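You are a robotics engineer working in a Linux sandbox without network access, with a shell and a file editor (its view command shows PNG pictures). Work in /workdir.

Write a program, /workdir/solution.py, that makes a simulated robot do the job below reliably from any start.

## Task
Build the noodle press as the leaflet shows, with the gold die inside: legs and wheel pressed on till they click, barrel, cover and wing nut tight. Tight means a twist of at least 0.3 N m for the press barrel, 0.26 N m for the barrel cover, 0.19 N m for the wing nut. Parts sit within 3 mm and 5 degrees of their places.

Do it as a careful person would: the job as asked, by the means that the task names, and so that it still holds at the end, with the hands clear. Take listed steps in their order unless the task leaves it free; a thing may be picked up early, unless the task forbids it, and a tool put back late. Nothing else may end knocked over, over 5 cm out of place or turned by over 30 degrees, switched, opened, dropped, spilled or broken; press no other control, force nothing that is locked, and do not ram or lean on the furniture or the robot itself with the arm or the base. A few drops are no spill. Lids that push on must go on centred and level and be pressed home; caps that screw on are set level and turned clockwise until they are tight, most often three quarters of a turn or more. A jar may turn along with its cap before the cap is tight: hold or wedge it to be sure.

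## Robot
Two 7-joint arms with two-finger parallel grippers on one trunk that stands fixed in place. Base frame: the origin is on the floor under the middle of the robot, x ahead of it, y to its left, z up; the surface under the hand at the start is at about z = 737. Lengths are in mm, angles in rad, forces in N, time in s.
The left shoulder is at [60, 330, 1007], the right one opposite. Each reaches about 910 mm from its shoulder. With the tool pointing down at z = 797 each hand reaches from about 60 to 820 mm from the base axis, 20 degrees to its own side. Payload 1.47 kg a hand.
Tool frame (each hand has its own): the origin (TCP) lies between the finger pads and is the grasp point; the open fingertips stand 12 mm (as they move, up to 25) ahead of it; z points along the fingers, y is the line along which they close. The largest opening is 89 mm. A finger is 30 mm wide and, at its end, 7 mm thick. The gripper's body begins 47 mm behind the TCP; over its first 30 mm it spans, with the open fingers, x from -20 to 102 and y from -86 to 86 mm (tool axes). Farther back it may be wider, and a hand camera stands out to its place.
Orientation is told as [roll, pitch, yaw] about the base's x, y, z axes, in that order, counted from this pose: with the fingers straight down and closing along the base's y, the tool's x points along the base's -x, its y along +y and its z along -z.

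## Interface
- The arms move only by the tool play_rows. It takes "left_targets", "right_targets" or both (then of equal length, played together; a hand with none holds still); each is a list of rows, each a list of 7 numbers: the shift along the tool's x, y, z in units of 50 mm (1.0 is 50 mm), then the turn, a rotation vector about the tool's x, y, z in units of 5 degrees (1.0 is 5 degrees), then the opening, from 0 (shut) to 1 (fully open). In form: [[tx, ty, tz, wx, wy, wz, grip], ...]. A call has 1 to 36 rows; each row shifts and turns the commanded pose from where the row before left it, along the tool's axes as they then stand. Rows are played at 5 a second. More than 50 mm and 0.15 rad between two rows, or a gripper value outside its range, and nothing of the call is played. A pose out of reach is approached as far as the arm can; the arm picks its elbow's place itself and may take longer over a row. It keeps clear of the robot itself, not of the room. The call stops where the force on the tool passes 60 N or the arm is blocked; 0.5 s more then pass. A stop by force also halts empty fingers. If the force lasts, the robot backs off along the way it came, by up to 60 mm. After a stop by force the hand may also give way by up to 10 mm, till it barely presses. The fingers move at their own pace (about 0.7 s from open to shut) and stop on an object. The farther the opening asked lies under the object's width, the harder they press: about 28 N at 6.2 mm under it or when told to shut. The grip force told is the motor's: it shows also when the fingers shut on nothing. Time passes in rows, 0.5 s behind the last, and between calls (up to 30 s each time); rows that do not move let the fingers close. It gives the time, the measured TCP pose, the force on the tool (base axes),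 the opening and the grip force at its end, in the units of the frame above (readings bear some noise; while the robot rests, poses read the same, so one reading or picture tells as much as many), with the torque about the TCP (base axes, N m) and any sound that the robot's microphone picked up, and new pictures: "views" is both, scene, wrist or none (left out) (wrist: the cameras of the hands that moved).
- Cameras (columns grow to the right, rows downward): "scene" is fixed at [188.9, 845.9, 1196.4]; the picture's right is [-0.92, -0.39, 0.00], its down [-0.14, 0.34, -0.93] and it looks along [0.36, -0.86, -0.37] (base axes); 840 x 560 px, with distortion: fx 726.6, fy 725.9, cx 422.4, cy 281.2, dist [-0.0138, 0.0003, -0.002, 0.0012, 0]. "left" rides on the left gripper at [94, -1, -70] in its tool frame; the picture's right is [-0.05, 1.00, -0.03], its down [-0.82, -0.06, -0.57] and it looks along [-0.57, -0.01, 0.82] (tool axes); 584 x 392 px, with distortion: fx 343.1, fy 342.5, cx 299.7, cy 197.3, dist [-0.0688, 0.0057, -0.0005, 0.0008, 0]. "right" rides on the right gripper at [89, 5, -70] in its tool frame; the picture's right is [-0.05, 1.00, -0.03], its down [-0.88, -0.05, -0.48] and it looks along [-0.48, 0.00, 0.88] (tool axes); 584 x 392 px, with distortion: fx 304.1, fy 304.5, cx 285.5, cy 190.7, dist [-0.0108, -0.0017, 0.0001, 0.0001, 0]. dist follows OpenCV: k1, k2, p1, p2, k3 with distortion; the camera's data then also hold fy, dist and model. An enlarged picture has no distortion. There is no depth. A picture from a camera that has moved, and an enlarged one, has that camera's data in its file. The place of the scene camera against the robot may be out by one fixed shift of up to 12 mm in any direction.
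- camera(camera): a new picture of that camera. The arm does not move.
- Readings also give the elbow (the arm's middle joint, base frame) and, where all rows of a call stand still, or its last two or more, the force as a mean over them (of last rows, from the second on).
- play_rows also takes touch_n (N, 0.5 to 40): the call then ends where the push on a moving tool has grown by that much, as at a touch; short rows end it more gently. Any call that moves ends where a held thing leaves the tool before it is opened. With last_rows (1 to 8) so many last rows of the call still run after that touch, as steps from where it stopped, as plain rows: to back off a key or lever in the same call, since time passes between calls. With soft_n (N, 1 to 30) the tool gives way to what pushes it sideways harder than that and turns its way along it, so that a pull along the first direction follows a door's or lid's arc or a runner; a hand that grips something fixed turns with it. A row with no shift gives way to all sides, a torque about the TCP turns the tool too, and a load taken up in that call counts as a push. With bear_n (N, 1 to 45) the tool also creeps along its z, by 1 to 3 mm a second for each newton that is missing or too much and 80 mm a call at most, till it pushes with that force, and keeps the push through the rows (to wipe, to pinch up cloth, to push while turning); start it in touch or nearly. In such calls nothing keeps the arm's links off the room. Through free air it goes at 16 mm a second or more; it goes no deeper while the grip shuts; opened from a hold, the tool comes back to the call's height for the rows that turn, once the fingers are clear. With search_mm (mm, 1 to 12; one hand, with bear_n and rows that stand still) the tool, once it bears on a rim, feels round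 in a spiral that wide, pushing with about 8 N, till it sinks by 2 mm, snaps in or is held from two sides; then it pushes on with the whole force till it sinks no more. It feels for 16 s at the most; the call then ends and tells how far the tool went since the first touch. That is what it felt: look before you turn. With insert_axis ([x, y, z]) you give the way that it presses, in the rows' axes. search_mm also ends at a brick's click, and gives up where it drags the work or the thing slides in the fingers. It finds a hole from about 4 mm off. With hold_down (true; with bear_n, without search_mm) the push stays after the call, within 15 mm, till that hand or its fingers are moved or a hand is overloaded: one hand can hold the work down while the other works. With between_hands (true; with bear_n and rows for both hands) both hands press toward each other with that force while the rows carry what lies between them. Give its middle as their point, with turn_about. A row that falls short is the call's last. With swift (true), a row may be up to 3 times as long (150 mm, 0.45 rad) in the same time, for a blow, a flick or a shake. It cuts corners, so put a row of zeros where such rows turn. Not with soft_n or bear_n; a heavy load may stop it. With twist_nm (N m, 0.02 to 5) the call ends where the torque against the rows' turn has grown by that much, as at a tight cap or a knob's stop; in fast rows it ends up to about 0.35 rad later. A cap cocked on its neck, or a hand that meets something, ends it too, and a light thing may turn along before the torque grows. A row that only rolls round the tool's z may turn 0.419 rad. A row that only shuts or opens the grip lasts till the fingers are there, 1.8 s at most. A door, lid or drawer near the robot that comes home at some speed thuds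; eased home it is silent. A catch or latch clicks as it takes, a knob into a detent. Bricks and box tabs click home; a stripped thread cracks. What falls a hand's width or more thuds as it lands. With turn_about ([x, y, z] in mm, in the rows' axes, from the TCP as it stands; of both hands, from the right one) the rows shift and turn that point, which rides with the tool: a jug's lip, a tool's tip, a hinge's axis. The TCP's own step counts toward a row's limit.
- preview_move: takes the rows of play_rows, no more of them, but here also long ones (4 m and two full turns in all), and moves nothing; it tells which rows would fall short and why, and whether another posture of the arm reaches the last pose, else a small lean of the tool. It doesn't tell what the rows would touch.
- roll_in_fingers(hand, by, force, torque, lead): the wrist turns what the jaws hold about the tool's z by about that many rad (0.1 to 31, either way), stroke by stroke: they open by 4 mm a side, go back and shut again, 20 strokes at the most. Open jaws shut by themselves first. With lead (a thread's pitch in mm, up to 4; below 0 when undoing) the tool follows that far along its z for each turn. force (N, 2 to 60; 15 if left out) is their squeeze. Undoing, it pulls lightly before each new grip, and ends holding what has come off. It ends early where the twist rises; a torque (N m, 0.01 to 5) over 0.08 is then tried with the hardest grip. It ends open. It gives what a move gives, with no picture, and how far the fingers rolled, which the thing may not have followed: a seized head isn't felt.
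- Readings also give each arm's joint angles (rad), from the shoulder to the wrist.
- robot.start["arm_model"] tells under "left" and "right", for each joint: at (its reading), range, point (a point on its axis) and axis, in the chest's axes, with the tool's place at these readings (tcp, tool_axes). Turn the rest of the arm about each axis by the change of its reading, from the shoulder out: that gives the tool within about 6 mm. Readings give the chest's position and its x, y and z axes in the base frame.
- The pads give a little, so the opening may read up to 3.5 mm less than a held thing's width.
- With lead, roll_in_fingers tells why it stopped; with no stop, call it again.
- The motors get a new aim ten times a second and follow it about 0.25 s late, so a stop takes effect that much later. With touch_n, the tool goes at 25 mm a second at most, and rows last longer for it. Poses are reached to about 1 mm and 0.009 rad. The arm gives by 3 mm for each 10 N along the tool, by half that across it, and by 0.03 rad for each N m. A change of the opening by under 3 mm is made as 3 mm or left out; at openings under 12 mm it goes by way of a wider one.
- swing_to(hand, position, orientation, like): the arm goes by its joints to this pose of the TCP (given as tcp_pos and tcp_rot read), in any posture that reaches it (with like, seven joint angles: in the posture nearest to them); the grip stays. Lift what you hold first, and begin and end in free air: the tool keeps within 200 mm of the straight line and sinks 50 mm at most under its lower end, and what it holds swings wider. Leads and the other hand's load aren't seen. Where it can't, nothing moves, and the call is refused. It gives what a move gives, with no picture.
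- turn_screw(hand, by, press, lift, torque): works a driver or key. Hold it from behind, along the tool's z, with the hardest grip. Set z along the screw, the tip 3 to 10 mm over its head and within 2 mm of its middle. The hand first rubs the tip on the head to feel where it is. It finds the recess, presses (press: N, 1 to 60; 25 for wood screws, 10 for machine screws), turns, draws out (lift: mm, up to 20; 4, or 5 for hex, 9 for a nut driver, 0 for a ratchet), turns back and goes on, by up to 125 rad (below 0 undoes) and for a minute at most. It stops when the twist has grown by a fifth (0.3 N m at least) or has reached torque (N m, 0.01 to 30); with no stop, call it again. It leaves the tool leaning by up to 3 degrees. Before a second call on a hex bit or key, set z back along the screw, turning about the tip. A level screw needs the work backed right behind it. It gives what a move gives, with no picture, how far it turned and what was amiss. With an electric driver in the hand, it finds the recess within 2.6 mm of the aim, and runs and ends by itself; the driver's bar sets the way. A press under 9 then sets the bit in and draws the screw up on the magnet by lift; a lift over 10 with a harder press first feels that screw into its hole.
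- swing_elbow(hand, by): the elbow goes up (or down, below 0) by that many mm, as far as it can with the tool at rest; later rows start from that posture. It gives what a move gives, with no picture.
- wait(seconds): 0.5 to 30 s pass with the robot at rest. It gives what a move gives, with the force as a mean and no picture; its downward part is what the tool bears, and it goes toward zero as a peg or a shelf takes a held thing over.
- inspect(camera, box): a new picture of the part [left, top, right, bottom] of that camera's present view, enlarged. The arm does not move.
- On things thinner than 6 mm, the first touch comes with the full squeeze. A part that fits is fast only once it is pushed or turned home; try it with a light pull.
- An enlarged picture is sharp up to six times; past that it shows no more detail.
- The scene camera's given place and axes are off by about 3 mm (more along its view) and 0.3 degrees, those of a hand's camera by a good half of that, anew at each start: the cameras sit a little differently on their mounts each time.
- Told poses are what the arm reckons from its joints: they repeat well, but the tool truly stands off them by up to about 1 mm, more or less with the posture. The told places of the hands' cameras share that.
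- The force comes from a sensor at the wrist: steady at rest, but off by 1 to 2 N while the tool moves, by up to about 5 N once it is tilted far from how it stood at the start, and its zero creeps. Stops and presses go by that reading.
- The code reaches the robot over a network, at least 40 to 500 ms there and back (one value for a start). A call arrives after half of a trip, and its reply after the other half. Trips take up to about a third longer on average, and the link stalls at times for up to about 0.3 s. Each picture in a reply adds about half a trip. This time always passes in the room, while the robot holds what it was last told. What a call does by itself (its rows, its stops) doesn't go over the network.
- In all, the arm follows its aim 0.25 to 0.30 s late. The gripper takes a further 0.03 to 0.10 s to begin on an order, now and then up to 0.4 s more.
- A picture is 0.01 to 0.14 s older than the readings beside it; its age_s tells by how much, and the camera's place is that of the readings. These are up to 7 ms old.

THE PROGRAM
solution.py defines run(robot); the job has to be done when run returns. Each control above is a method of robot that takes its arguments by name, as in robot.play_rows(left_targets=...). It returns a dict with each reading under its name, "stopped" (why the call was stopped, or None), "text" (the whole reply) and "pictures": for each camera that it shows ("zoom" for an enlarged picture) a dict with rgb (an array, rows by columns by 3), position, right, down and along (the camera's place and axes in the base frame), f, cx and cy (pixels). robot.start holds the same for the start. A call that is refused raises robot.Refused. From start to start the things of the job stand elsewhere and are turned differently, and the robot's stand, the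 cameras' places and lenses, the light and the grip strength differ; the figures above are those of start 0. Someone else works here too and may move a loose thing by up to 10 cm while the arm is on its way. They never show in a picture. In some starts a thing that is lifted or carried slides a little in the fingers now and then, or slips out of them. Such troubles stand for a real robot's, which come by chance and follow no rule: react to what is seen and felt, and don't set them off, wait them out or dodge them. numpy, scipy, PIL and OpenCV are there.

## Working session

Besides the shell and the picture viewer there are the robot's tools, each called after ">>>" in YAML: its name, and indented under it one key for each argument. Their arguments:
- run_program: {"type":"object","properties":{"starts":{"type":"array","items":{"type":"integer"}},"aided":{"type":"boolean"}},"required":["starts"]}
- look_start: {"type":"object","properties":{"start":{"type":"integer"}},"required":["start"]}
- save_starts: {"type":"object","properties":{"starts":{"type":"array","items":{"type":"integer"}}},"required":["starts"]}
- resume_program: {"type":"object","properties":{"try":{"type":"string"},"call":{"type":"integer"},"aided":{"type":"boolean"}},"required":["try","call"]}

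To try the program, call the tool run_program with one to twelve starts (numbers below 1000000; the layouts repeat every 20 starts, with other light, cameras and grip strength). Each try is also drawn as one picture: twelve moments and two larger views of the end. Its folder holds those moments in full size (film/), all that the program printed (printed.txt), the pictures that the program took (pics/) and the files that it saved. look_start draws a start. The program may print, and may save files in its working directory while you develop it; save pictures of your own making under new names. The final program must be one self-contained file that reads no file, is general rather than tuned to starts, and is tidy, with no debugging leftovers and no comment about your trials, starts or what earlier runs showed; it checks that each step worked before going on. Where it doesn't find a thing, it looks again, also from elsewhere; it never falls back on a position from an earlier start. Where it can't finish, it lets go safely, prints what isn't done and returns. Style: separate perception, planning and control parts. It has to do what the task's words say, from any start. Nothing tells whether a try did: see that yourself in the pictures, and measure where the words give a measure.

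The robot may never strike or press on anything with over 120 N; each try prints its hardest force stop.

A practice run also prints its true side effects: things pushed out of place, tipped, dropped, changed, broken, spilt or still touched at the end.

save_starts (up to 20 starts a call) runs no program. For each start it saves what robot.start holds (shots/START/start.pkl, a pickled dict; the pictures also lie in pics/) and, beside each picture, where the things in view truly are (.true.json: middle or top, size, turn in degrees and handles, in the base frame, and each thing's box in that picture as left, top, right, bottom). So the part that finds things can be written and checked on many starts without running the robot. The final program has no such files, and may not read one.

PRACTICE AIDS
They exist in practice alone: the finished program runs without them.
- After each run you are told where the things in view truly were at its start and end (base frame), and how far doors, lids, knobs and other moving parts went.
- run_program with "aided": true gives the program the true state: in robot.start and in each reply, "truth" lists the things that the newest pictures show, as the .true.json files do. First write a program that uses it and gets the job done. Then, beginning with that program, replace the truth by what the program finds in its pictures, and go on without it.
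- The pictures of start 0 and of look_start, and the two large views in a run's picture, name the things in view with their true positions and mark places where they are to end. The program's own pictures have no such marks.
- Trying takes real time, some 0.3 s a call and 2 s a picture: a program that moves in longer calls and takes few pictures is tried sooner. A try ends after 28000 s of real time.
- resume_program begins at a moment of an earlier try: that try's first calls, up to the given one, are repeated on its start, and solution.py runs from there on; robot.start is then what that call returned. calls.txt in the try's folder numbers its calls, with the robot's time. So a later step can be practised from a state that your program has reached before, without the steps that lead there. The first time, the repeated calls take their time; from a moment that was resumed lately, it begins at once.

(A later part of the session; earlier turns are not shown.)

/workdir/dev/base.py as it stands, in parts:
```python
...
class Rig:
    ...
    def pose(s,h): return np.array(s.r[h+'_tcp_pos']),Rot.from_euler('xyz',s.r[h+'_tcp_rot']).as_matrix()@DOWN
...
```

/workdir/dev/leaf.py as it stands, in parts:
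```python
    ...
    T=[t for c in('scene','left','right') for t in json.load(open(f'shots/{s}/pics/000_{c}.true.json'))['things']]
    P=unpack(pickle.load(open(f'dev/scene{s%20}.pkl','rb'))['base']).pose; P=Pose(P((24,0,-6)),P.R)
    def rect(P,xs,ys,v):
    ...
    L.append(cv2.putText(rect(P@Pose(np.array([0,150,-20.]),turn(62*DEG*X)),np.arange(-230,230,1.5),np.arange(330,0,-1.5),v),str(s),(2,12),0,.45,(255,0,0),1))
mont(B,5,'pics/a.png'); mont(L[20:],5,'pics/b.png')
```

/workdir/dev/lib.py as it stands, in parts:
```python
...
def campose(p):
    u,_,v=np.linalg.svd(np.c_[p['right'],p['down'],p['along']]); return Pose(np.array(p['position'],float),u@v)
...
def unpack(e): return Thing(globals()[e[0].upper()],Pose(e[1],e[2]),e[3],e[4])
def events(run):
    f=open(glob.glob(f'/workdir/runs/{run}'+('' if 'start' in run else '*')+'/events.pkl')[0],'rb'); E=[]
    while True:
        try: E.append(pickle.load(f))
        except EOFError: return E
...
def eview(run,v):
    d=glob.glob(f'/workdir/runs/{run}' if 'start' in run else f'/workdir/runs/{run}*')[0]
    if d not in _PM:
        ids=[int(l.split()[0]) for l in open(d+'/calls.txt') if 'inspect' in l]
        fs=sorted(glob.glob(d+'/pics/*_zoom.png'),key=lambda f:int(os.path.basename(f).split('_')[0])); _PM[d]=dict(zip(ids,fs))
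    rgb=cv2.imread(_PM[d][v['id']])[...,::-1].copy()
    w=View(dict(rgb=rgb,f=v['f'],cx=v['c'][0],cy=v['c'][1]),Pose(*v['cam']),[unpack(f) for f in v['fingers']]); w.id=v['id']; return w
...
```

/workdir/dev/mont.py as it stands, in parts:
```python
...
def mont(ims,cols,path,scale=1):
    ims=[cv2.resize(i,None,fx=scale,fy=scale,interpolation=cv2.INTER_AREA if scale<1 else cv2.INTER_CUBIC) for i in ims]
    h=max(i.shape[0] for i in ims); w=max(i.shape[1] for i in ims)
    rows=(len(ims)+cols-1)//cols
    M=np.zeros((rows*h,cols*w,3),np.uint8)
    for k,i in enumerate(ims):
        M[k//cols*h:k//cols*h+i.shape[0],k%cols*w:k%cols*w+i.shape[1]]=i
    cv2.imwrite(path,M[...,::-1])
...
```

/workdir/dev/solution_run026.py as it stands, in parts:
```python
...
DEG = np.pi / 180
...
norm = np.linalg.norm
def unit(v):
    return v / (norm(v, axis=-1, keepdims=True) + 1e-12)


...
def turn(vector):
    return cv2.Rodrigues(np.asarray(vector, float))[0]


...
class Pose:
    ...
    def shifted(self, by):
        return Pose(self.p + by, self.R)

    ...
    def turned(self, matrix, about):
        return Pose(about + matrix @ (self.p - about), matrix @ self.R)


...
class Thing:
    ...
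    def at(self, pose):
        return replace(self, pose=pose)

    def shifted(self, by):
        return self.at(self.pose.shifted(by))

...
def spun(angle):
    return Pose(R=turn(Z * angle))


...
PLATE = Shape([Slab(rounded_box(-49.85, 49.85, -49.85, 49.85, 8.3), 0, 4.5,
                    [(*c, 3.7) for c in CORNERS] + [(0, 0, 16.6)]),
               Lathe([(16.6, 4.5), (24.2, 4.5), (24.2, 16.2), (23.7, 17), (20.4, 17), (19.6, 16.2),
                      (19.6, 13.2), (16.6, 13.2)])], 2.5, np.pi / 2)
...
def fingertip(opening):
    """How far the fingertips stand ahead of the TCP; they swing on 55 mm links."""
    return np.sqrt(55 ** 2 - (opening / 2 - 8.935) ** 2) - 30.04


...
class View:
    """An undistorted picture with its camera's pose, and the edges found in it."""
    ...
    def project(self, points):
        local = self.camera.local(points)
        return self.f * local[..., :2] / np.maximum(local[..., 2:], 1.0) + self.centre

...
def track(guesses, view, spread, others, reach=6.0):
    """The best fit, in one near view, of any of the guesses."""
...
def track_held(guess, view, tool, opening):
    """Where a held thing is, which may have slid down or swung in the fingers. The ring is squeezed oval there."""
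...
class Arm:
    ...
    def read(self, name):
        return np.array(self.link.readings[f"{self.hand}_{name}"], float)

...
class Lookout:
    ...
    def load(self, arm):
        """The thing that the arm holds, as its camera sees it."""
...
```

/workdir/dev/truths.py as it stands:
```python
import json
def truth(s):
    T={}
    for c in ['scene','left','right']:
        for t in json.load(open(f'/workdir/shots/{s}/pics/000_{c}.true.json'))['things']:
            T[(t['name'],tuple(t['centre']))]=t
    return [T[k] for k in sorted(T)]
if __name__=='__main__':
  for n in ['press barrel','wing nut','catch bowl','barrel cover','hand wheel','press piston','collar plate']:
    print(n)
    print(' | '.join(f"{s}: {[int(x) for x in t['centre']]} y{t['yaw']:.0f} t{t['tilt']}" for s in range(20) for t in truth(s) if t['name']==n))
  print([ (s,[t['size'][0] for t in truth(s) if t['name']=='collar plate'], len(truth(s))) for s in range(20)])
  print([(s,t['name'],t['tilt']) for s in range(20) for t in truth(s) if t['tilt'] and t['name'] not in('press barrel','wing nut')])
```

View /workdir/pics/a.png

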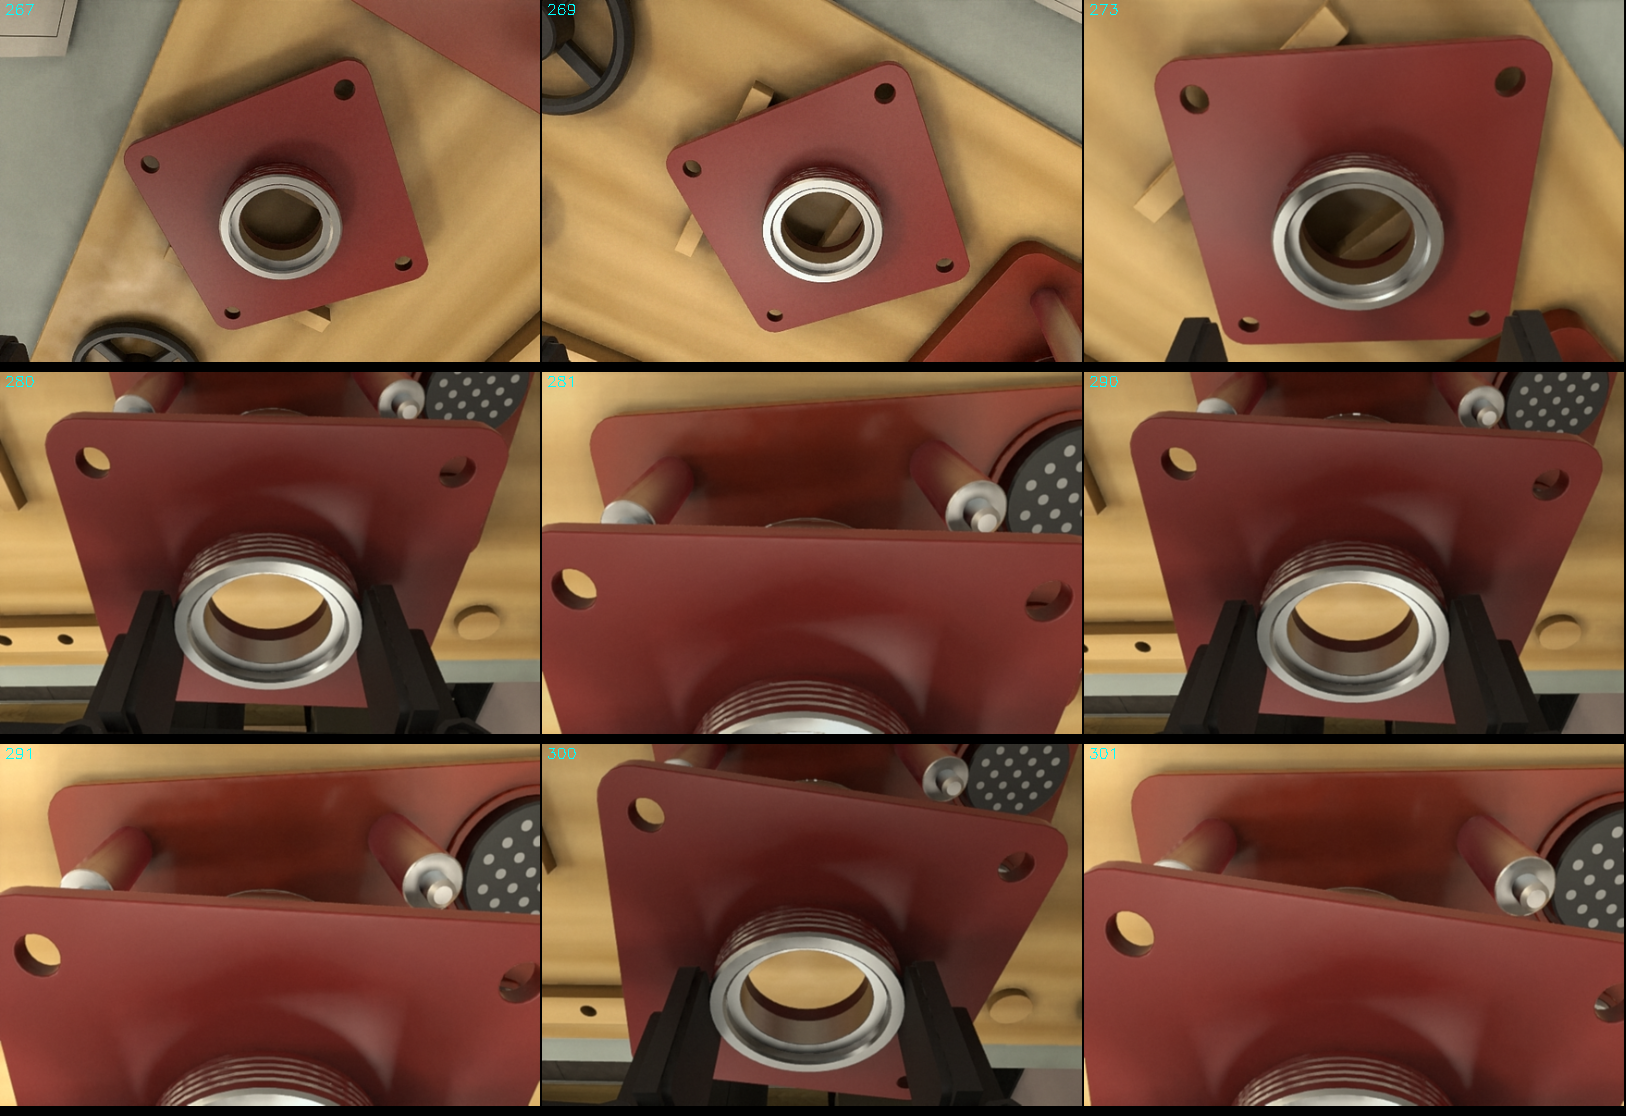

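```bash
cd /workdir && cat src/24*.py src/26*.py
```

```text
def showing(views, thing):
    """The views in which a good part of the thing lies."""
    return [v for v in views if v.shows(v.project(thing.corners[::5])).mean() > 0.15]


def exposure(thing, view, others):
    """The share of a thing's edges that the view shows past the other things and the fingers."""
    shown = thing.edges(view.camera.p, [*others, *view.fingers], 400)[0]
    return view.shows(view.project(thing.point(shown))).sum() / len(thing.edges(view.camera.p, most=400)[0])


def agreement(thing, view, tolerance):
    """The share of a thing's edges that lie within about tolerance mm of a like edge in the view."""
    pixels, normals = view.trace(thing, *thing.edges(view.camera.p, most=150))
    return view.support(pixels, normals, tolerance * view.pixels_per_mm(thing.middle)).mean()


def covered(view, things, margin, floor=-np.inf):
    """A mask of the pixels within margin of these things; of those that others may lie on, only the edges count."""
    mask = np.zeros(view.size[::-1], np.uint8)
    under = [thing for thing in things if thing.middle[2] < floor]
    for thing in things:
        if thing.shape in (BASE, PLATE, BOWL) or thing in under:
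            points, tangents = thing.edges(view.camera.p, under)
            ends = np.stack([points + way * thing.shape.step * tangents for way in (-0.6, 0.6)], 1)
            cv2.polylines(mask, list(np.clip(view.project(thing.point(ends)), -3e4, 3e4).astype(np.int32)), False, 1, 2)
        else:
            outline = cv2.convexHull(np.clip(view.project(thing.corners), -3e4, 3e4).astype(np.int32))
            cv2.fillConvexPoly(mask, outline, 1)
    return cv2.dilate(mask, np.ones((2 * margin + 1,) * 2)) > 0


def colour(thing, views, others=()):
    """Logarithms of a thing's red to green, its blue to green and its brightness, against what lies around it."""
    contrasts = []
    for view in showing(views, thing):
        reach = 1.5 * thing.extent * view.pixels_per_mm(thing.middle)
        pixels = np.rint(view.project(thing.middle) + square_grid(reach, reach / 16)).astype(int)
        pixels = pixels[view.shows(pixels)]
        pixels = pixels[~covered(view, [*others, *view.fingers], 1)[pixels[:, 1], pixels[:, 0]]]
        on = thing.hides(view.camera.p + 2000 * view.ray(pixels), view.camera.p)
        if on.sum() > 8 and (~on).sum() > 8:
            tones = np.log(view.rgb[pixels[:, 1], pixels[:, 0]] + 8.0) @ TONES
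            contrasts.append(tones[on] - np.median(tones[~on], 0))
    return np.median(np.vstack(contrasts), 0) if contrasts else None


def is_plain(thing, view):
    """Whether the middle of a thing's top shows no holes."""
    top, (places, _, strengths) = thing.point(thing.shape.height * Z), view.edgels
    offsets, zoom = norm(places[strengths == 1] - view.project(top), axis=1), view.pixels_per_mm(top)
    return np.sum(offsets < 0.5 * thing.shape.radius * zoom) < 12 * zoom


def free_edges(view, model, region, known, cell):
    """Slopes, directions and lengths of the edges that lie in the region, at the model's height, on no known thing."""
    places, normals, strengths = view.edgels
    ground = view.on_level(places, model.middle[2])
    columns, rows = np.clip(np.rint(places).astype(int), 0, view.size - 1).T
    drawn = np.zeros(view.size[::-1], np.uint8)
    drawn[rows, columns] = strengths > 0.7
    _, chains, stats, _ = cv2.connectedComponentsWithStats(drawn)
    long = (stats[chains[rows, columns], cv2.CC_STAT_AREA] >= 8) & (strengths > 0.7)
    taken = covered(view, [*known, *view.fingers], 4, model.corners[:, 2].min())[rows, columns]
    chosen = np.nonzero(long & region(ground, 30) & ~taken)[0]
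    if len(chosen) < 40:
        return None
    pixel = view.camera.local(ground)[:, 2] / view.f
    thin = max(1, int(1.3 * cell / np.median(pixel[chosen])))
    angles = heading(normals.T) % np.pi
    chosen = chosen[::thin][np.argsort(angles[chosen[::thin]])]
    rays = view.ray(places[chosen])
    return (np.tile((rays[:, :2] / rays[:, 2:]).T, 3), np.concatenate([angles[chosen] + k * np.pi for k in (-1, 0, 1)]),
            np.tile((pixel * thin)[chosen], 3))


def vote(view, thing, edges, cell, count):
    """The thing at its likeliest level shifts: each edge in the view votes with each like edge of the thing."""
    slopes, angles, lengths = edges
    eye = view.camera.p
    centred = thing.shifted(eye + np.r_[slopes.mean(1), 1] * (thing.middle - eye)[2] - thing.middle)
    points, tangents = centred.edges(eye, most=110)
    own_angles = heading(view.trace(centred, points, tangents)[1].T) % np.pi
    first, last = np.searchsorted(angles, [own_angles - 0.2, own_angles + 0.2])
    own = np.repeat(np.arange(len(points)), last - first)
    if len(own) == 0:
        return []
    seen = np.arange(len(own)) + (last - np.cumsum(last - first))[own]
    offsets = (thing.point(points) - eye).T / cell
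    cells = [np.rint(slopes[k][seen] * offsets[2][own] - offsets[k][own]).astype(int) for k in (0, 1)]
    corner = np.array([c.min() - 5 for c in cells])
    size = np.array([c.max() + 6 for c in cells]) - corner
    tally = np.bincount((cells[0] - corner[0]) * size[1] + cells[1] - corner[1], lengths[seen], size.prod())
    tally = tally.reshape(size).astype(np.float32) / (len(points) * cell)
    tally = cv2.GaussianBlur(tally, (0, 0), 0.8) - 0.7 * cv2.blur(tally, (9, 9))
    found = []
    for _ in range(count):
        _, top, _, peak = cv2.minMaxLoc(tally)
        found.append(replace(thing.shifted([*(cell * (corner + peak[::-1])), 0]), score=top))
        cv2.circle(tally, peak, int(thing.shape.radius / cell), 0, -1)
    return found


def rests(shape, tier):
    """Turns in which a shape may rest: standing (tier 0), lying or leaning (1), propped on an edge (2), anyhow (3)."""
    def round_about(step, period=2 * np.pi):
        return [turn(Z * a) for a in np.arange(0, max(period, 0.01) - 1e-6, step)]

    step = min(15 * DEG, 7 / shape.extent)
    standing = round_about(step, 0 if shape is WHEEL else shape.period)
    if tier == 0:
        return standing
    if tier == 3:
        return [a @ turn(Y * tilt) @ s for tilt in np.arange(36, 181 if shape.lying else 90, 24) * DEG
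                for a in round_about(24 * DEG) for s in round_about(30 * DEG, shape.period)]
    if shape.lying is None:
        return [a @ turn(X * tier * 13 * DEG) @ a.T @ s for a in round_about(np.pi / 3 / tier) for s in standing]
    slopes = [0 * X] if tier == 1 else np.array([Y, -Y]) * 6.5 / shape.extent
    if shape is NUT:
        slopes = [0.3 * X, -0.3 * X, (TIPPED - NUT.lying) * Y] if tier == 1 else [0 * X, *slopes]
    return [a @ turn(slope) @ turn(Y * shape.lying) for a in round_about(step) for slope in slopes]


def apart(a, b):
    """Whether two things are far enough from each other to be two."""
    return norm((a.middle - b.middle)[:2]) > 0.6 * (a.shape.radius + b.shape.radius) * a.scale


def proposals(models, views, region, known, count):
    """The likeliest places of any of the models, each with the view that suggests it."""
    cell = np.clip(models[0].extent / 25, 1.2, 4.0)
    found = []
    for view in views:
        edges = free_edges(view, models[0], region, known, cell)
        if edges:
            found += [(thing, view) for model in models for thing in vote(view, model, edges, cell, count)]
    found = sorted((f for f in found if region(f[0].middle, 0)), key=lambda f: -f[0].score)[:50 * count]
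    chosen = []
    for thing, view in sorted(found, key=lambda f: -f[0].score * agreement(f[0], f[1], 0.7 * cell) ** 2):
        if sum(not apart(thing, other) for other, _ in chosen) < 2:
            chosen.append((thing, view))
    return chosen[:2 * count]


def best_spin(thing, view):
    spins = [thing.at(thing.pose @ spun(a)) for a in np.arange(0, thing.shape.period, 4 * DEG)]
    return max(spins, key=lambda spin: agreement(spin, view, 1.0))


def confirm(guess, source, views, known):
    """A proposal moved along its line of sight to where all the views agree, and fitted to them."""
    sight = (guess.middle - source.camera.p) / (guess.middle - source.camera.p)[2]
    views = showing(views, guess)
    rises = np.arange(-14, 20, 2.0)
    merit = -1e-3 * np.abs(rises)
    for view in views:
        points, tangents = guess.edges(view.camera.p, [*known, *view.fingers])
        pixels = view.project(guess.point(points) + rises[:, None, None] * sight)
        merit += view.support(pixels, view.trace(guess, points, tangents)[1], view.pixels_per_mm(guess.middle)).sum(1)
    thing = guess.shifted(rises[merit.argmax()] * sight)
    if thing.shape is WHEEL:
        thing = best_spin(thing, source)
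    for coarse in (1.5, 0.8):
        thing = fit(thing, views, loose(thing, 3, 0.1), 3, known, slack=0.8, coarse=coarse)
        if thing.score < 0.3:
            break
    return thing


def track(guesses, view, spread, others, reach=6.0):
    """The best fit, in one near view, of any of the guesses."""
    best = replace(guesses[0], score=0.0)
    for guess in guesses:
        best = max(best, fit(guess, [view], spread, reach, others, slack=0.02), key=lambda thing: thing.score)
        if best.score > 0.62:
            break
    return best


def track_held(guess, view, tool, opening):
    """Where a held thing is, which may have slid down or swung in the fingers. The ring is squeezed oval there."""
    if guess.shape is RING:
        squash = 1 - opening / grip_width(guess)
        oval = replace(guess, pose=guess.pose @ spun(heading(tool.R[:, 0] @ guess.pose.R)),
                       scale=guess.scale * np.array([1 + squash, 1 - squash, 1]))
        return replace(track([oval], view, freedom((3, 0.3, 0.3), 0, axes=tool.R), ()), scale=guess.scale)
    pad = tool((0, 0, 15))
    guesses = [guess.at(guess.pose.turned(turn(swing * tool.R[:, 1]), pad).shifted(-slide * Z))
               for slide, swing in ((0, 0), (10, 0), (20, 0), (0, 0.2), (0, -0.2), (0, 0.4), (0, -0.4))]
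    spread = freedom((4, 1, 4), (0.04, 0.1, 0.04), 0.08 * bool(guess.shape.period), axes=tool.R, axis=guess.pose.axis)
    return track(guesses, view, spread, ())


def rescaled(thing, scale):
    return moved(thing, np.r_[np.zeros(6), scale / thing.scale - 1])


def fit_base(guess, views, coarse, rise=6.0):
    """The base, which is level, with its size fitted too."""
    return fit(guess, showing(views, guess), freedom((6, 6, rise), 0, 0.03, 0.03), 3 * coarse, slack=0.8, coarse=coarse)


def find_base(views, surface):
    """The base, seen from afar on a surface of about this height, or None."""
    models = [Thing(BASE, spun(a).shifted((surface + 25) * Z), 1.15) for a in np.arange(0, 2 * np.pi, 6 * DEG)]
    found = [(fit(guess, [view], freedom((8, 8, 0.1), 0, 0.06, 0.04), 0, coarse=4), view)
             for guess, view in proposals(models, views, lambda p, margin: norm(p[..., :2], axis=-1) < 900, (), 4)]
    base, source = max(found, key=lambda pair: pair[0].score, default=(None, None))
    if base is None or base.score < 0.48:
        return None
    sight = base.middle - source.camera.p
    along = [moved(base, np.r_[k * sight, 0, 0, 0, k]) for k in np.arange(-0.06, 0.061, 0.005)]
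    return max(along, key=lambda b: sum(agreement(b, view, 2.0) for view in views) - abs(b.scale - 1.15))


def vicinity(thing, reach):
    """A region for the middles of things near this one; their edges, which are asked for with a margin, lie wider."""
    def region(points, margin):
        return norm((points - thing.middle)[..., :2], axis=-1) < reach + thing.extent * (margin > 0) + margin
    return region


class Scene:
    """What is known of the work place: the board, the base, the parts, and which of these are mounted."""
    BY_SIZE = (PLATE, WHEEL, BARREL, BOWL, COVER, PISTON, RING, DIE, LEG, WASHER, NUT)
    GLEAMING = (BARREL, PISTON, LEG)
    CERTAIN, CLEAR, DOUBTFUL = 0.7, 0.54, 0.3

    def __init__(self, base):
        self.things, self.mounted = {"base": base}, []
        self.board = replace(base, shape=STANDS)

    @property
    def base(self):
        return self.things["base"]

    def others(self, name):
        return [thing for key, thing in self.things.items() if key != name]

    def regauged(self, base):
        """The same scene round a base of better known size."""
        scene = Scene(base)
        scene.things = {**{name: rescaled(thing, base.scale) for name, thing in self.things.items()}, "base": base}
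        return scene

    def in_area(self, points, margin):
        """Which points lie on the board or near it."""
        flat, (low, high) = self.board.pose.local(points)[..., :2], BOARD[:, :2] * self.board.scale
        return ((flat > low - 90 - margin) & (flat < high + (70, 45) + margin)).all(-1)

    def ground(self, points):
        """The heights of base, board or table under points, where these lie well within their edges."""
        heights = np.full(len(points), BOARD[0, 2])
        for thing, (low, high) in ((self.board, BOARD), (self.base, BASE_BLOCK)):
            local = thing.pose.local(points) / thing.scale
            heights[((local > low + 3) & (local < high - 3))[:, :2].all(1)] = high[2]
        return self.board.pose.p[2] + self.board.scale * heights

    def clearance(self, thing):
        return (thing.corners[:, 2] - self.ground(thing.corners)).min()

    def above_ground(self, thing):
        """The thing, raised if it seems to be sunk into what it lies on."""
        return thing.shifted(Z * np.clip(-self.clearance(thing), 0, 6))

    def fallen(self, thing):
        """The thing as it would lie if it fell straight down."""
        return thing.shifted(-Z * self.clearance(thing))

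    def is_empty_pocket(self, thing, views):
        """Whether a seeming die is but the disc that shows its colour on the floor of its pocket."""
        return (thing.shape is DIE and not all(apart(thing, self.seat(STEPS[name])) for name in SPARE_DIES)
                and all(is_plain(thing, view) for view in showing(views, thing)))

    def is_near_seat(self, step, thing):
        return set(step.on) <= set(self.things) and norm(thing.middle - self.seat(step).middle) < 12

    def merit(self, name, thing, views):
        """A sighting's score, less what speaks against it: its colour, its depth, or how little of it would show."""
        step, others, board = STEPS[name], self.others(name), self.board.point(BOARD[1])[2]
        alone = all(apart(thing, other) for other in others if other.shape is thing.shape)
        if not (alone and self.in_area(thing.middle, 10)) or self.is_empty_pocket(thing, views):
            return 0.0
        tones = colour(thing, views, others)
        on_board = np.allclose(self.ground(thing.middle + 1.2 * thing.extent * np.array([X, -X, Y, -Y])), board)
        off_colour = 0 if tones is None else sum(hue.excess(tones, on_board) for hue in step.hues)
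        if self.is_near_seat(step, thing):
            return thing.score - 1.2 * off_colour
        unseen = 1.3 - sum(exposure(thing, view, others) for view in showing(views, thing))
        return thing.score - 1.2 * off_colour - 0.6 * max(0.0, unseen) - 0.02 * max(0.0, -3 - self.clearance(thing))

    def sightings(self, shape, tier, views, region, height, others, count):
        """Fits of a shape to whatever looks like it in the region, on ground of about this height."""
        models = [Thing(shape, Pose(R=R), self.base.scale) for R in rests(shape, tier)]
        models = [model.shifted(Z * (height - model.corners[:, 2].min())) for model in models]
        return [confirm(guess, view, views, others) for guess, view in proposals(models, views, region, others, count)]

    def identify(self, names, views, enough):
        """Enters those parts that show well enough in the views; gives the doubtful sightings, likeliest first."""
        doubtful, floors = [], [(self.in_area, self.board.point(BOARD[1])[2])]
        if "collar plate" in self.mounted:
            plate = self.things["collar plate"]
            floors.append((vicinity(plate, plate.extent), plate.middle[2]))
        for tier, shape, floor in itertools.product(range(4), self.BY_SIZE, floors):
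            wanted = [name for name in names if STEPS[name].shape is shape and name not in self.things]
            if not wanted:
                continue
            found = self.sightings(shape, tier, views, *floor, self.others(None), len(wanted) + 7)
            rated = [(self.merit(name, thing, views), name, thing) for thing in found for name in wanted]
            for merit, name, thing in sorted(rated, key=lambda entry: -entry[0]):
                if name not in self.things and merit > enough and self.merit(name, thing, views) > enough:
                    self.things[name] = thing
                elif merit > self.DOUBTFUL:
                    doubtful.append((merit, name, thing))
        return [entry[1:] for entry in sorted(doubtful, key=lambda entry: -entry[0]) if entry[1] not in self.things]

    def recognise(self, name, guess, views):
        """The part as near views show it at about the guessed place, or None. A leg is tried either way round."""
        def merit(thing):
            return self.merit(name, thing, views)

        others, height = self.others(name), guess.corners[:, 2].min()
        best, least = confirm(guess, views[0], views, others), self.CLEAR + 0.08 * (guess.shape not in self.GLEAMING)
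        for tier, enough in enumerate([self.CERTAIN] * 3 + [least + 0.06]):
            if merit(best) < enough:
                found = self.sightings(guess.shape, tier, views, vicinity(guess, 30), height, others, 2)
                best = max([best, *found], key=merit)
                for view, angle in zip(views * 2, (0, np.pi * (guess.shape is LEG), 0)):
                    start = best.at(best.pose.turned(turn(angle * best.pose.R[:, 0]), best.middle))
                    best = max(best, confirm(start, view, views, others), key=merit)
        return best if merit(best) > least else None

    def follow_press(self, views):
        """Finds the base anew, and takes the mounted parts along if it has moved."""
        def carried(base):
            return [part.at(base.pose @ old.pose.inverse() @ part.pose) for part in map(self.things.get, self.mounted)]

        old = self.things["base"] = self.base.shifted((self.board.pose.p - self.base.pose.p) * Z)
        guesses = [old, *self.sightings(BASE, 0, views, vicinity(old, 120), old.corners[:, 2].min(), (), 2)]
        seen = max((confirm(guess, views[0], views, carried(guess)) for guess in guesses), key=lambda base: base.score)
        seen = seen.upright().shifted((old.middle - seen.middle) * Z)
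        if seen.score > 0.45 and norm(seen.corners - old.corners, axis=1).max() > 2.5:
            self.things["base"] = seen
            for name, part in zip(self.mounted, carried(seen)):
                self.things[name] = part.shifted((self.seat(STEPS[name]).middle - part.middle) * (1, 1, 0))

    def seat(self, step):
        """The part as it is to sit on the parts under it."""
        under, guide = self.things[step.on[0]], self.things[step.on[-1]]
        place = under.point(step.seat) + (guide.middle - under.middle) * (1, 1, 0)
        return Thing(step.shape, Pose(place, self.base.pose.R), self.base.scale)

    def is_seated(self, step):
        thing, seat = self.things[step.name], self.seat(replace(step, on=step.on[:1]))
        off = thing.middle - seat.middle
        askew = abs(wrap(heading(seat.pose.R.T @ thing.pose.R[:, 0]), PLATE.period)) if thing.shape is PLATE else 0
        return (norm(off[:2]) < 5 and -5 - step.travel * thing.scale < off[2] < (step.slack + 1 if step.clicks else 3)
                and max(thing.tilt, askew) < 4 * DEG)

    def is_screwed_down(self, step):
        thing = self.things[step.name]
        return (self.seat(step).middle - thing.middle)[2] > 0.5 * step.travel * thing.scale
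```

```bash
cd /workdir && cat dev/harness.py; ls runs | awk -F_ '{print $1}' | uniq -c | tail -14
```

```text
# ---- dev harness ----
import pickle, time, traceback
for _k,_v in list(globals().items()):
    if isinstance(_v,Shape): _v.name=_k.lower()
np.set_printoptions(precision=2,suppress=True)
_L=open('log.txt','w',buffering=1); _S=dict(n=0,truth={},ev=[],t0=time.time(),clock=0,shots=0)
def _f(v,d=1): return '['+' '.join('%.*f'%(d,x) for x in np.ravel(v))+']'
def _log(*a): print(*a,file=_L)
def _truth(n,t):
    key=n.split()[0] if 'die' in n or 'leg' in n else {'barrel':'press barrel'}.get(n,n)
    c=[k for k in _S['truth'] if key in k['name']]
    return min(c,key=lambda k:norm(k['centre']-t.middle)) if c else None
def _th(n,t):
    if t is None: return 'None'
    k=_truth(n,t); s='%s %.2f %s t%.1f'%(n,t.score,_f(t.middle),t.tilt/DEG)
    return s+(' err%s T%d'%(_f(t.middle-k['centre']),k['tilt']) if k else '')
def _pk(t): return t and (t.shape.name,t.pose.p,t.pose.R,t.scale,t.score)
def _pv(v): return dict(id=v.id,cam=(v.camera.p,v.camera.R),f=v.f,c=v.centre+.5,fingers=[_pk(f) for f in v.fingers])
_EV=open('events.pkl','wb')
def _ev(**k): pickle.dump(dict(k,call=_S['n'],truth=_S['truth']),_EV); _EV.flush()
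def _wrap(owner,name):
    def deco(fn):
        old=owner[name] if isinstance(owner,dict) else getattr(owner,name); new=lambda *a,**k:fn(old,*a,**k)
        owner.__setitem__(name,new) if isinstance(owner,dict) else setattr(owner,name,new)
    return deco
@_wrap(Link,'call')
def _(old,self,control,**a):
    try: r=old(self,control,**a)
    except Setback as e: _log('  REFUSED',control,e); raise
    _S['n']+=1; _S['clock']=self.readings.get('clock',0)
    if control=='inspect': _S['truth']=r.get('truth') or []; return r
    h=a.get('hand') or ('left' if 'left_targets' in a else 'right'); rows=np.array(a.get(h+'_targets',[[0]*7]))
    ex={k:v for k,v in r.items() if not k.startswith(('left_','right_','chest')) and k not in('text','truth','pictures','clock') and v is not None}
    _log('  .',_S['n'],r.get('clock'),control[:4],h[0],len(rows),*['%s=%s'%(k,v if np.isscalar(v) else _f(v)) for k,v in a.items() if 'targets' not in k and k not in('hand','like','orientation','position')],_f(r[h+'_tcp_pos']),_f(r[h+'_tcp_rot'],3),'F',_f(r[h+'_contact_force']),'T',_f(r[h+'_wrist_torque'],2),'w',r[h+'_grip_width'],r[h+'_grip_force'],'q',_f(r[h+'_joint angles']),ex or '')
    return r
@_wrap(Arm,'picture')
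def _(old,self,box):
    v=old(self,box); v.id=_S['n']; return v
@_wrap(Setback,'__init__')
def _(old,self,*a): _log('!! SETBACK',*a); _S.setdefault('setbacks',[]).append('%s@%d: %s'%(_S.get('step'),_S['n'],a[0][:60])); old(self,*a)
@_wrap(globals(),'track')
def _(old,g,view,spread,others,reach=6.):
    t=old(g,view,spread,others,reach); n=t.shape.name
    if n in('die','leg'): n=_S['step'] if n in _S['step'] else 'gold die'
    _log(' track',view.id,_th(n,t),'moved',_f(t.middle-g[0].middle)); _ev(kind='track',name=n,step=_S.get('step'),guess=_pk(g[0]),thing=_pk(t),views=[_pv(view)],others=[_pk(o) for o in others],spread=spread); return t
@_wrap(Scene,'recognise')
def _(old,self,n,g,views):
    t=old(self,n,g,views); _log(' recognise',[v.id for v in views],_th(n,t),'guess',_f(g.middle),t and colour(t,views,self.others(n))); _ev(kind='recognise',name=n,guess=_pk(g),thing=_pk(t),views=[_pv(v) for v in views],scene={k:_pk(o) for k,o in self.things.items()}); return t
@_wrap(Scene,'identify')
def _(old,self,names,views,*a):
    _ev(kind='identify',names=names,views=[_pv(v) for v in views],scene={k:_pk(o) for k,o in self.things.items()})
    d=old(self,names,views,*a); _log(' identify base',_f(self.base.pose.p),'%.4f'%self.base.scale,[(n,round(self.things[n].score,2)) for n in names if n in self.things],'doubt',[(n,round(t.score,2),_f(t.middle,0)) for n,t in d[:6]]); return d
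@_wrap(Scene,'follow_press')
def _(old,self,views):
    b=self.base; _ev(kind='follow',views=[_pv(v) for v in views],scene={k:_pk(o) for k,o in self.things.items()}); old(self,views); _log(' follow',[v.id for v in views],'%.2f'%self.base.score,_f(self.base.middle-b.middle))
@_wrap(Lookout,'gauge')
def _(old,self): old(self); _log(' gauge',_f(self.scene.base.pose.p),'%.4f'%self.scene.base.scale)
def _tell(g,t):
    if not g.hand: return 'NONE'
    h=t.pose.inverse()@g.pick; q=g.pick.local(t.point(Z*(GRIPS[t.shape].low+GRIPS[t.shape].high)/2))
    return '%s cost %.1f lean %.0f x %.0f bite %.1f arc %.0f'%(g.hand,g.cost,np.arctan2(h.R[2,0],-h.R[2,2])/DEG,q[0],fingertip(g.width)-q[2],g.arc/DEG)
@_wrap(Planner,'transfer')
def _(old,self,step,*a):
    _ev(kind='transfer',name=step.name,scene={k:_pk(o) for k,o in self.scene.things.items()})
    g=old(self,step,*a); _log(' plan',_tell(g,self.scene.things[step.name])); return g
@_wrap(Planner,'stroke')
def _(old,self,n,*a,**k): g=old(self,n,*a,**k); _log(' stroke',_tell(g,self.scene.things[n])); return g
@_wrap(Assembly,'insert')
def _(old,self,arm,step,pose,*a):
    _log(' insert to',_f(pose.p)); r=old(self,arm,step,pose,*a); _log(' inserted',r,'off',_f(arm.tool(arm.load.pose.p)-pose(arm.load.pose.p))); return r
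@_wrap(Assembly,'persist')
def _(old,self,step):
    _S['step']=step.name; _log('==',step.name,'mount','call',_S['n'],'clock',_S['clock'],'real %.0f'%(time.time()-_S['t0']))
    _ev(kind='state',name=step.name,scene={k:_pk(o) for k,o in self.scene.things.items()},cams={h:((a.camera.mount.p,a.camera.mount.R),(a.camera.correction.p,a.camera.correction.R)) for h,a in self.hands.arms.items()})
    return old(self,step)
for _n in ('tighten','tamp','tug'):
    @_wrap(Assembly,_n)
    def _(old,self,step): _log('==',step.name,old.__name__,'call',_S['n'],'clock',_S['clock'],'real %.0f'%(time.time()-_S['t0'])); return old(self,step)
@_wrap(Planner,'relay')
def _(old,self,n,*a): g=old(self,n,*a); _log(' relay',_tell(g,self.scene.things[n]),'w %.1f'%g.width); _S.setdefault('setbacks',[]).append('relay '+n); return g
@_wrap(Arm,'screw')
def _(old,self,c,arc,t):
    _S['peak']=0; r=old(self,c,arc,t); _log(' screw',r,'%.2f'%_S['peak'])
    if r: _S.setdefault('tight',[]).append(round(float(_S['peak']),2))
    return r
@_wrap(Arm,'twist')
def _(old,self,c): r=old(self,c); _S['peak']=max(_S.get('peak',0),r); return r
@_wrap(Scene,'is_seated')
def _(old,self,step):
    r=old(self,step); d=self.things[step.name].middle-self.seat(step).middle
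    if norm(d)<30: _log(' seated',r,_f(d))
    return r
@_wrap(globals(),'run')
def _(old,robot):
    try: old(robot)
    except Exception: _log(traceback.format_exc()); print(traceback.format_exc()[-700:])
    print('clock',_S['clock'],'real %.0f'%(time.time()-_S['t0']),'calls',_S['n'],'tight',_S.get('tight'),_S.get('setbacks',[])[:12] if _S.get('tell',1) else '')
      5 013
      1 014
      4 015
      3 016
      3 017
     12 018
      8 019
      4 020
      4 021
      4 022
      4 023
      4 024
      8 025
     12 026
```

```bash
cd /workdir && export OMP_NUM_THREADS=1 OPENBLAS_NUM_THREADS=1 && cat > dev/heldspin.py <<'EOF'
from lib import *
def helds(pat='02[3-5]*'):
    for d in sorted(glob.glob('/workdir/runs/'+pat)):
        run=os.path.basename(d)
        if not os.path.exists(d+'/events.pkl'): continue
        seen=set()
        for e in events(run):
            if e['kind']=='track' and not e['others'] and e['name'] not in seen and e['thing'][0]!='ring' and e['thing'][4]>.5:
                seen.add(e['name']); v=e['views'][0]
                f0,f1=[unpack(f) for f in v['fingers']]; op=norm(f0.pose.p-f1.pose.p)
                tool=f0.pose@Pose(-np.array([0,op/2,fingertip(op)]))
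                yield run,e,tool,op
if __name__=='__main__':
    name=sys.argv[1]; k=0
    for run,e,tool,op in helds():
        if e['thing'][0]!=name: continue
        v=eview(run,e['views'][0]); t=unpack(e['thing']); out=[]; t0=time.time()
        for a in (0,3,-3,5,-5,8,-8,14,-14):
            s=track_held(t.at(t.pose@spun(a*DEG)),v,tool,op)
            out.append('%+d:%.2f/%.1f'%(a,s.score,norm(s.corners-t.corners,axis=1).max()))
        print(run,'%.2f'%t.score,*out,'%.1fs'%((time.time()-t0)/9)); k+=1
        if k==10: break
EOF
(python dev/heldspin.py plate > /tmp/p.txt &  python dev/heldspin.py wheel > /tmp/w.txt; python dev/heldspin.py nut > /tmp/n.txt; wait); tail -n 12 /tmp/p.txt /tmp/w.txt /tmp/n.txt
```

```text
==> /tmp/p.txt <==
023_start62 0.75 +0:0.75/0.0 +3:0.75/0.0 -3:0.75/0.0 +5:0.58/1.4 -5:0.75/0.2 +8:0.44/10.0 -8:0.45/10.5 +14:0.44/15.9 -14:0.45/15.9 0.1s
023_start65 0.75 +0:0.75/0.1 +3:0.73/0.4 -3:0.75/0.2 +5:0.73/0.7 -5:0.75/0.3 +8:0.44/11.1 -8:0.45/13.5 +14:0.43/19.2 -14:0.43/16.6 0.1s
023_start69 0.75 +0:0.75/0.0 +3:0.56/5.8 -3:0.55/5.1 +5:0.56/5.8 -5:0.55/5.2 +8:0.52/10.0 -8:0.50/10.9 +14:0.49/20.1 -14:0.48/20.0 0.2s
023_start71 0.78 +0:0.78/0.0 +3:0.78/0.0 -3:0.78/0.0 +5:0.77/0.2 -5:0.77/0.2 +8:0.49/10.4 -8:0.48/13.2 +14:0.48/18.9 -14:0.48/13.7 0.1s
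024_start81 0.79 +0:0.79/0.0 +3:0.60/3.4 -3:0.63/2.0 +5:0.60/4.4 -5:0.61/3.8 +8:0.53/10.1 -8:0.54/10.0 +14:0.51/17.1 -14:0.52/16.5 0.2s
024_start90 0.71 +0:0.71/0.0 +3:0.72/0.1 -3:0.71/0.0 +5:0.45/6.4 -5:0.70/0.4 +8:0.46/10.7 -8:0.44/10.7 +14:0.44/20.6 -14:0.44/17.0 0.1s
024_start94 0.76 +0:0.77/0.0 +3:0.77/0.0 -3:0.77/0.0 +5:0.73/0.6 -5:0.60/1.8 +8:0.46/12.9 -8:0.47/10.4 +14:0.45/15.1 -14:0.46/19.0 0.1s
025_start105 0.68 +0:0.68/0.0 +3:0.68/0.1 -3:0.68/0.0 +5:0.61/1.0 -5:0.67/0.3 +8:0.40/10.8 -8:0.41/13.4 +14:0.39/18.8 -14:0.41/15.7 0.1s
025_start111 0.73 +0:0.73/0.0 +3:0.73/0.0 -3:0.74/0.4 +5:0.73/0.2 -5:0.74/0.4 +8:0.44/10.4 -8:0.43/10.0 +14:0.44/17.3 -14:0.46/14.7 0.1s
025_start88 0.70 +0:0.70/0.2 +3:0.70/0.2 -3:0.70/0.0 +5:0.70/0.2 -5:0.70/0.2 +8:0.43/10.4 -8:0.43/10.6 +14:0.44/14.8 -14:0.42/18.6 0.1s

==> /tmp/w.txt <==
023_start62 0.79 +0:0.78/0.1 +3:0.78/0.0 -3:0.76/1.6 +5:0.78/0.1 -5:0.76/1.7 +8:0.73/6.8 -8:0.72/5.4 +14:0.73/9.5 -14:0.73/9.7 0.0s
023_start65 0.82 +0:0.83/0.3 +3:0.83/0.7 -3:0.82/1.0 +5:0.83/0.7 -5:0.82/1.1 +8:0.78/4.4 -8:0.78/5.1 +14:0.78/11.0 -14:0.77/10.3 0.0s
023_start69 0.80 +0:0.79/0.0 +3:0.80/0.1 -3:0.80/0.0 +5:0.80/0.1 -5:0.79/0.2 +8:0.73/7.4 -8:0.73/6.2 +14:0.75/9.3 -14:0.72/9.8 0.0s
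024_start90 0.74 +0:0.74/0.0 +3:0.74/0.0 -3:0.73/0.8 +5:0.69/2.5 -5:0.73/0.9 +8:0.68/6.8 -8:0.68/6.0 +14:0.68/9.6 -14:0.68/9.9 0.0s
024_start94 0.80 +0:0.80/0.0 +3:0.80/0.0 -3:0.80/0.0 +5:0.80/0.1 -5:0.81/0.1 +8:0.75/6.9 -8:0.76/6.7 +14:0.75/8.6 -14:0.76/8.4 0.0s
025_start105 0.83 +0:0.83/0.0 +3:0.83/0.0 -3:0.82/0.9 +5:0.79/0.8 -5:0.81/1.4 +8:0.77/4.2 -8:0.79/4.2 +14:0.78/10.0 -14:0.76/10.1 0.0s
025_start111 0.79 +0:0.79/0.0 +3:0.79/0.0 -3:0.80/0.0 +5:0.76/3.9 -5:0.79/0.1 +8:0.77/4.0 -8:0.75/5.5 +14:0.74/9.3 -14:0.74/8.9 0.0s
025_start88 0.83 +0:0.83/0.0 +3:0.83/0.0 -3:0.84/0.2 +5:0.83/0.1 -5:0.83/0.2 +8:0.79/6.1 -8:0.79/5.4 +14:0.78/8.9 -14:0.78/8.9 0.0s
025_start92 0.78 +0:0.78/0.1 +3:0.78/0.1 -3:0.77/0.4 +5:0.78/0.1 -5:0.77/1.3 +8:0.74/6.7 -8:0.73/7.6 +14:0.74/9.5 -14:0.72/9.2 0.0s
025_start93 0.81 +0:0.81/0.0 +3:0.81/0.0 -3:0.81/1.5 +5:0.81/0.0 -5:0.81/1.5 +8:0.77/7.6 -8:0.81/1.5 +14:0.77/8.1 -14:0.77/9.8 0.0s

==> /tmp/n.txt <==
023_start62 0.83 +0:0.82/0.1 +3:0.82/0.2 -3:0.82/0.1 +5:0.82/0.5 -5:0.83/0.1 +8:0.82/0.5 -8:0.82/0.1 +14:0.83/0.7 -14:0.83/0.2 0.0s
023_start65 0.83 +0:0.83/0.2 +3:0.83/0.8 -3:0.83/0.3 +5:0.84/0.8 -5:0.83/0.4 +8:0.84/1.0 -8:0.84/0.4 +14:0.84/1.1 -14:0.84/0.6 0.0s
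023_start69 0.81 +0:0.81/0.0 +3:0.82/0.3 -3:0.83/0.4 +5:0.82/0.5 -5:0.83/0.5 +8:0.82/0.6 -8:0.82/0.5 +14:0.82/0.8 -14:0.82/0.7 0.0s
024_start90 0.83 +0:0.83/0.1 +3:0.83/0.1 -3:0.83/0.2 +5:0.83/0.2 -5:0.82/0.5 +8:0.81/0.5 -8:0.82/0.9 +14:0.81/0.7 -14:0.82/1.1 0.0s
024_start94 0.86 +0:0.85/0.5 +3:0.85/1.1 -3:0.85/0.1 +5:0.85/1.1 -5:0.85/0.4 +8:0.85/1.1 -8:0.85/0.5 +14:0.84/1.1 -14:0.84/0.7 0.0s
025_start105 0.83 +0:0.83/0.2 +3:0.83/0.2 -3:0.83/0.5 +5:0.83/0.2 -5:0.83/0.6 +8:0.83/0.3 -8:0.83/0.7 +14:0.83/0.6 -14:0.82/1.1 0.0s
025_start111 0.84 +0:0.84/0.0 +3:0.84/0.3 -3:0.84/0.1 +5:0.84/0.4 -5:0.83/0.1 +8:0.84/0.6 -8:0.83/0.2 +14:0.81/1.5 -14:0.69/4.3 0.0s
025_start88 0.85 +0:0.85/0.1 +3:0.84/0.3 -3:0.85/0.1 +5:0.84/0.4 -5:0.85/0.1 +8:0.84/0.5 -8:0.84/0.4 +14:0.85/0.7 -14:0.84/0.5 0.0s
025_start92 0.84 +0:0.84/0.1 +3:0.84/0.1 -3:0.84/0.2 +5:0.84/0.1 -5:0.84/0.4 +8:0.84/0.2 -8:0.84/0.6 +14:0.84/0.3 -14:0.84/0.6 0.0s
025_start93 0.86 +0:0.86/0.0 +3:0.86/0.1 -3:0.86/0.0 +5:0.86/0.2 -5:0.87/0.2 +8:0.87/0.2 -8:0.86/0.4 +14:0.84/0.5 -14:0.85/0.8 0.0s
```

```bash
cd /workdir && export OMP_NUM_THREADS=1 OPENBLAS_NUM_THREADS=1 && cp -r src dev/src026 && python - <<'EOF'
p='src/24_search.py'; s=open(p).read()
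old='''    return track(guesses, view, spread, ())


def rescaled'''
new='''    seen = track(guesses, view, spread, ())
    if guess.shape is PLATE:
        spins = [start.at(start.pose @ spun(a * DEG)) for start in (guess, seen) for a in range(-16, 17, 2)]
        seen = max(seen, *(track([spin], view, spread, ()) for spin in spins), key=lambda thing: thing.score)
    return seen


def rescaled'''
assert s.count(old)==1; s=s.replace(old,new)
old='''"""Where a held thing is, which may have slid down or swung in the fingers. The ring is squeezed oval there."""'''
assert s.count(old)==1
s=s.replace(old,'''"""Where a held thing is, which may have slid, swung or spun in the fingers. The ring is squeezed oval there."""''')
open(p,'w').write(s)
EOF
python dev/heldspin.py plate > /tmp/p.txt &
cat > dev/heldmix.py <<'EOF'
from heldspin import *
rng=np.random.default_rng(0); R={}
for run,e,tool,op in helds('025*'):
    v=eview(run,e['views'][0]); t=unpack(e['thing'])
    for k in range(5):
        w=unit(rng.normal(size=3))*rng.uniform(3,9)*DEG; w=w-(w@tool.R[:,0])*tool.R[:,0]*.7
        d=tool.R@(rng.uniform(-1,1,3)*(4,.3,4))
        g=t.at(t.pose.turned(turn(w),tool((0,0,15))).shifted(d))
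        s=track_held(g,v,tool,op)
        err=norm(s.corners-t.corners,axis=1).max() if t.shape is PLATE else norm((s.pose.p-t.pose.p)[:2])
        R.setdefault(t.shape.name,[]).append((err,s.score))
for n,r in R.items():
    r=np.array(r); print(n,len(r),'err>1: %d, of them accepted %d'%((r[:,0]>1).sum(),((r[:,0]>1)&(r[:,1]>.4)).sum()),'worst',np.round(r[np.argsort(-r[:,0])[:4]],2).tolist())
EOF
python dev/heldmix.py; wait; cat /tmp/p.txt
```

```text
die 120 err>1: 0, of them accepted 0 worst [[0.16, 0.81], [0.14, 0.81], [0.11, 0.82], [0.1, 0.78]]
bowl 40 err>1: 6, of them accepted 6 worst [[1.64, 0.47], [1.57, 0.59], [1.44, 0.63], [1.3, 0.57]]
leg 160 err>1: 75, of them accepted 75 worst [[6.8, 0.55], [6.3, 0.49], [5.8, 0.54], [5.6, 0.55]]
plate 40 err>1: 16, of them accepted 15 worst [[12.23, 0.4], [10.31, 0.47], [9.93, 0.39], [9.12, 0.44]]
barrel 40 err>1: 26, of them accepted 26 worst [[9.97, 0.45], [9.37, 0.44], [9.29, 0.4], [6.61, 0.49]]
piston 40 err>1: 3, of them accepted 3 worst [[1.5, 0.61], [1.16, 0.55], [1.06, 0.58], [0.99, 0.61]]
cover 40 err>1: 1, of them accepted 1 worst [[2.53, 0.57], [0.95, 0.58], [0.75, 0.67], [0.14, 0.67]]
wheel 40 err>1: 1, of them accepted 1 worst [[1.29, 0.5], [0.7, 0.46], [0.29, 0.7], [0.12, 0.69]]
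washer 40 err>1: 0, of them accepted 0 worst [[0.72, 0.68], [0.52, 0.82], [0.41, 0.82], [0.38, 0.82]]
nut 40 err>1: 1, of them accepted 1 worst [[1.52, 0.64], [0.66, 0.82], [0.52, 0.67], [0.37, 0.82]]
023_start62 0.75 +0:0.75/0.0 +3:0.75/0.0 -3:0.75/0.0 +5:0.58/1.4 -5:0.75/0.2 +8:0.44/10.0 -8:0.45/10.5 +14:0.44/15.9 -14:0.45/15.9 0.1s
023_start65 0.75 +0:0.75/0.1 +3:0.73/0.4 -3:0.75/0.2 +5:0.73/0.7 -5:0.75/0.3 +8:0.44/11.1 -8:0.45/13.5 +14:0.43/19.2 -14:0.43/16.6 0.1s
023_start69 0.75 +0:0.75/0.0 +3:0.56/5.8 -3:0.55/5.1 +5:0.56/5.8 -5:0.55/5.2 +8:0.52/10.0 -8:0.50/10.9 +14:0.49/20.1 -14:0.48/20.0 0.2s
023_start71 0.78 +0:0.78/0.0 +3:0.78/0.0 -3:0.78/0.0 +5:0.77/0.2 -5:0.77/0.2 +8:0.49/10.4 -8:0.48/13.2 +14:0.48/18.9 -14:0.48/13.7 0.1s
024_start81 0.79 +0:0.79/0.0 +3:0.60/3.4 -3:0.63/2.0 +5:0.60/4.4 -5:0.61/3.8 +8:0.53/10.1 -8:0.54/10.0 +14:0.51/17.1 -14:0.52/16.5 0.2s
024_start90 0.71 +0:0.71/0.0 +3:0.72/0.1 -3:0.71/0.0 +5:0.45/6.4 -5:0.70/0.4 +8:0.46/10.7 -8:0.44/10.7 +14:0.44/20.6 -14:0.44/17.0 0.1s
024_start94 0.76 +0:0.77/0.0 +3:0.77/0.0 -3:0.77/0.0 +5:0.73/0.6 -5:0.60/1.8 +8:0.46/12.9 -8:0.47/10.4 +14:0.45/15.1 -14:0.46/19.0 0.1s
025_start105 0.68 +0:0.68/0.0 +3:0.68/0.1 -3:0.68/0.0 +5:0.61/1.0 -5:0.67/0.3 +8:0.40/10.8 -8:0.41/13.4 +14:0.39/18.8 -14:0.41/15.7 0.1s
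025_start111 0.73 +0:0.73/0.0 +3:0.73/0.0 -3:0.74/0.4 +5:0.73/0.2 -5:0.74/0.4 +8:0.44/10.4 -8:0.43/10.0 +14:0.44/17.3 -14:0.46/14.7 0.1s
025_start88 0.70 +0:0.70/0.2 +3:0.70/0.2 -3:0.70/0.0 +5:0.70/0.2 -5:0.70/0.2 +8:0.43/10.4 -8:0.43/10.6 +14:0.44/14.8 -14:0.42/18.6 0.1sTraceback (most recent call last):
  File "<stdin>", line 14, in <module>
AssertionError
```

```bash
cd /workdir && export OMP_NUM_THREADS=1 OPENBLAS_NUM_THREADS=1 && cat > dev/leaf2.py <<'EOF'
from lib import *
L=[]
for d in sorted(glob.glob('runs/026_*')):
    s=int(d.split('start')[1]); p=json.load(open(d+'/pics/000_scene.json')); p['rgb']=cv2.imread(d+'/pics/000_scene.png')[...,::-1].copy(); v=View(p,campose(p))
    P=unpack(pickle.load(open(f'dev/scene{s%20}.pkl','rb'))['base']).pose; P=Pose(P((24,0,-6)),P.R)@Pose(np.array([0,150,-20.]),turn(62*DEG*X))
    g=np.stack(np.meshgrid(np.arange(-240,240,1.2),np.arange(350,-10,-1.2)),-1); u=v.project(P(np.dstack([g,0*g[...,:1]]))).astype(np.float32)
    L.append(cv2.putText(cv2.remap(v.rgb,u[...,0],u[...,1],cv2.INTER_CUBIC),str(s),(2,14),0,.5,(255,0,0),1))
mont(L,4,'pics/b.png')
EOF
python dev/leaf2.py
```

```text
(no output)
```

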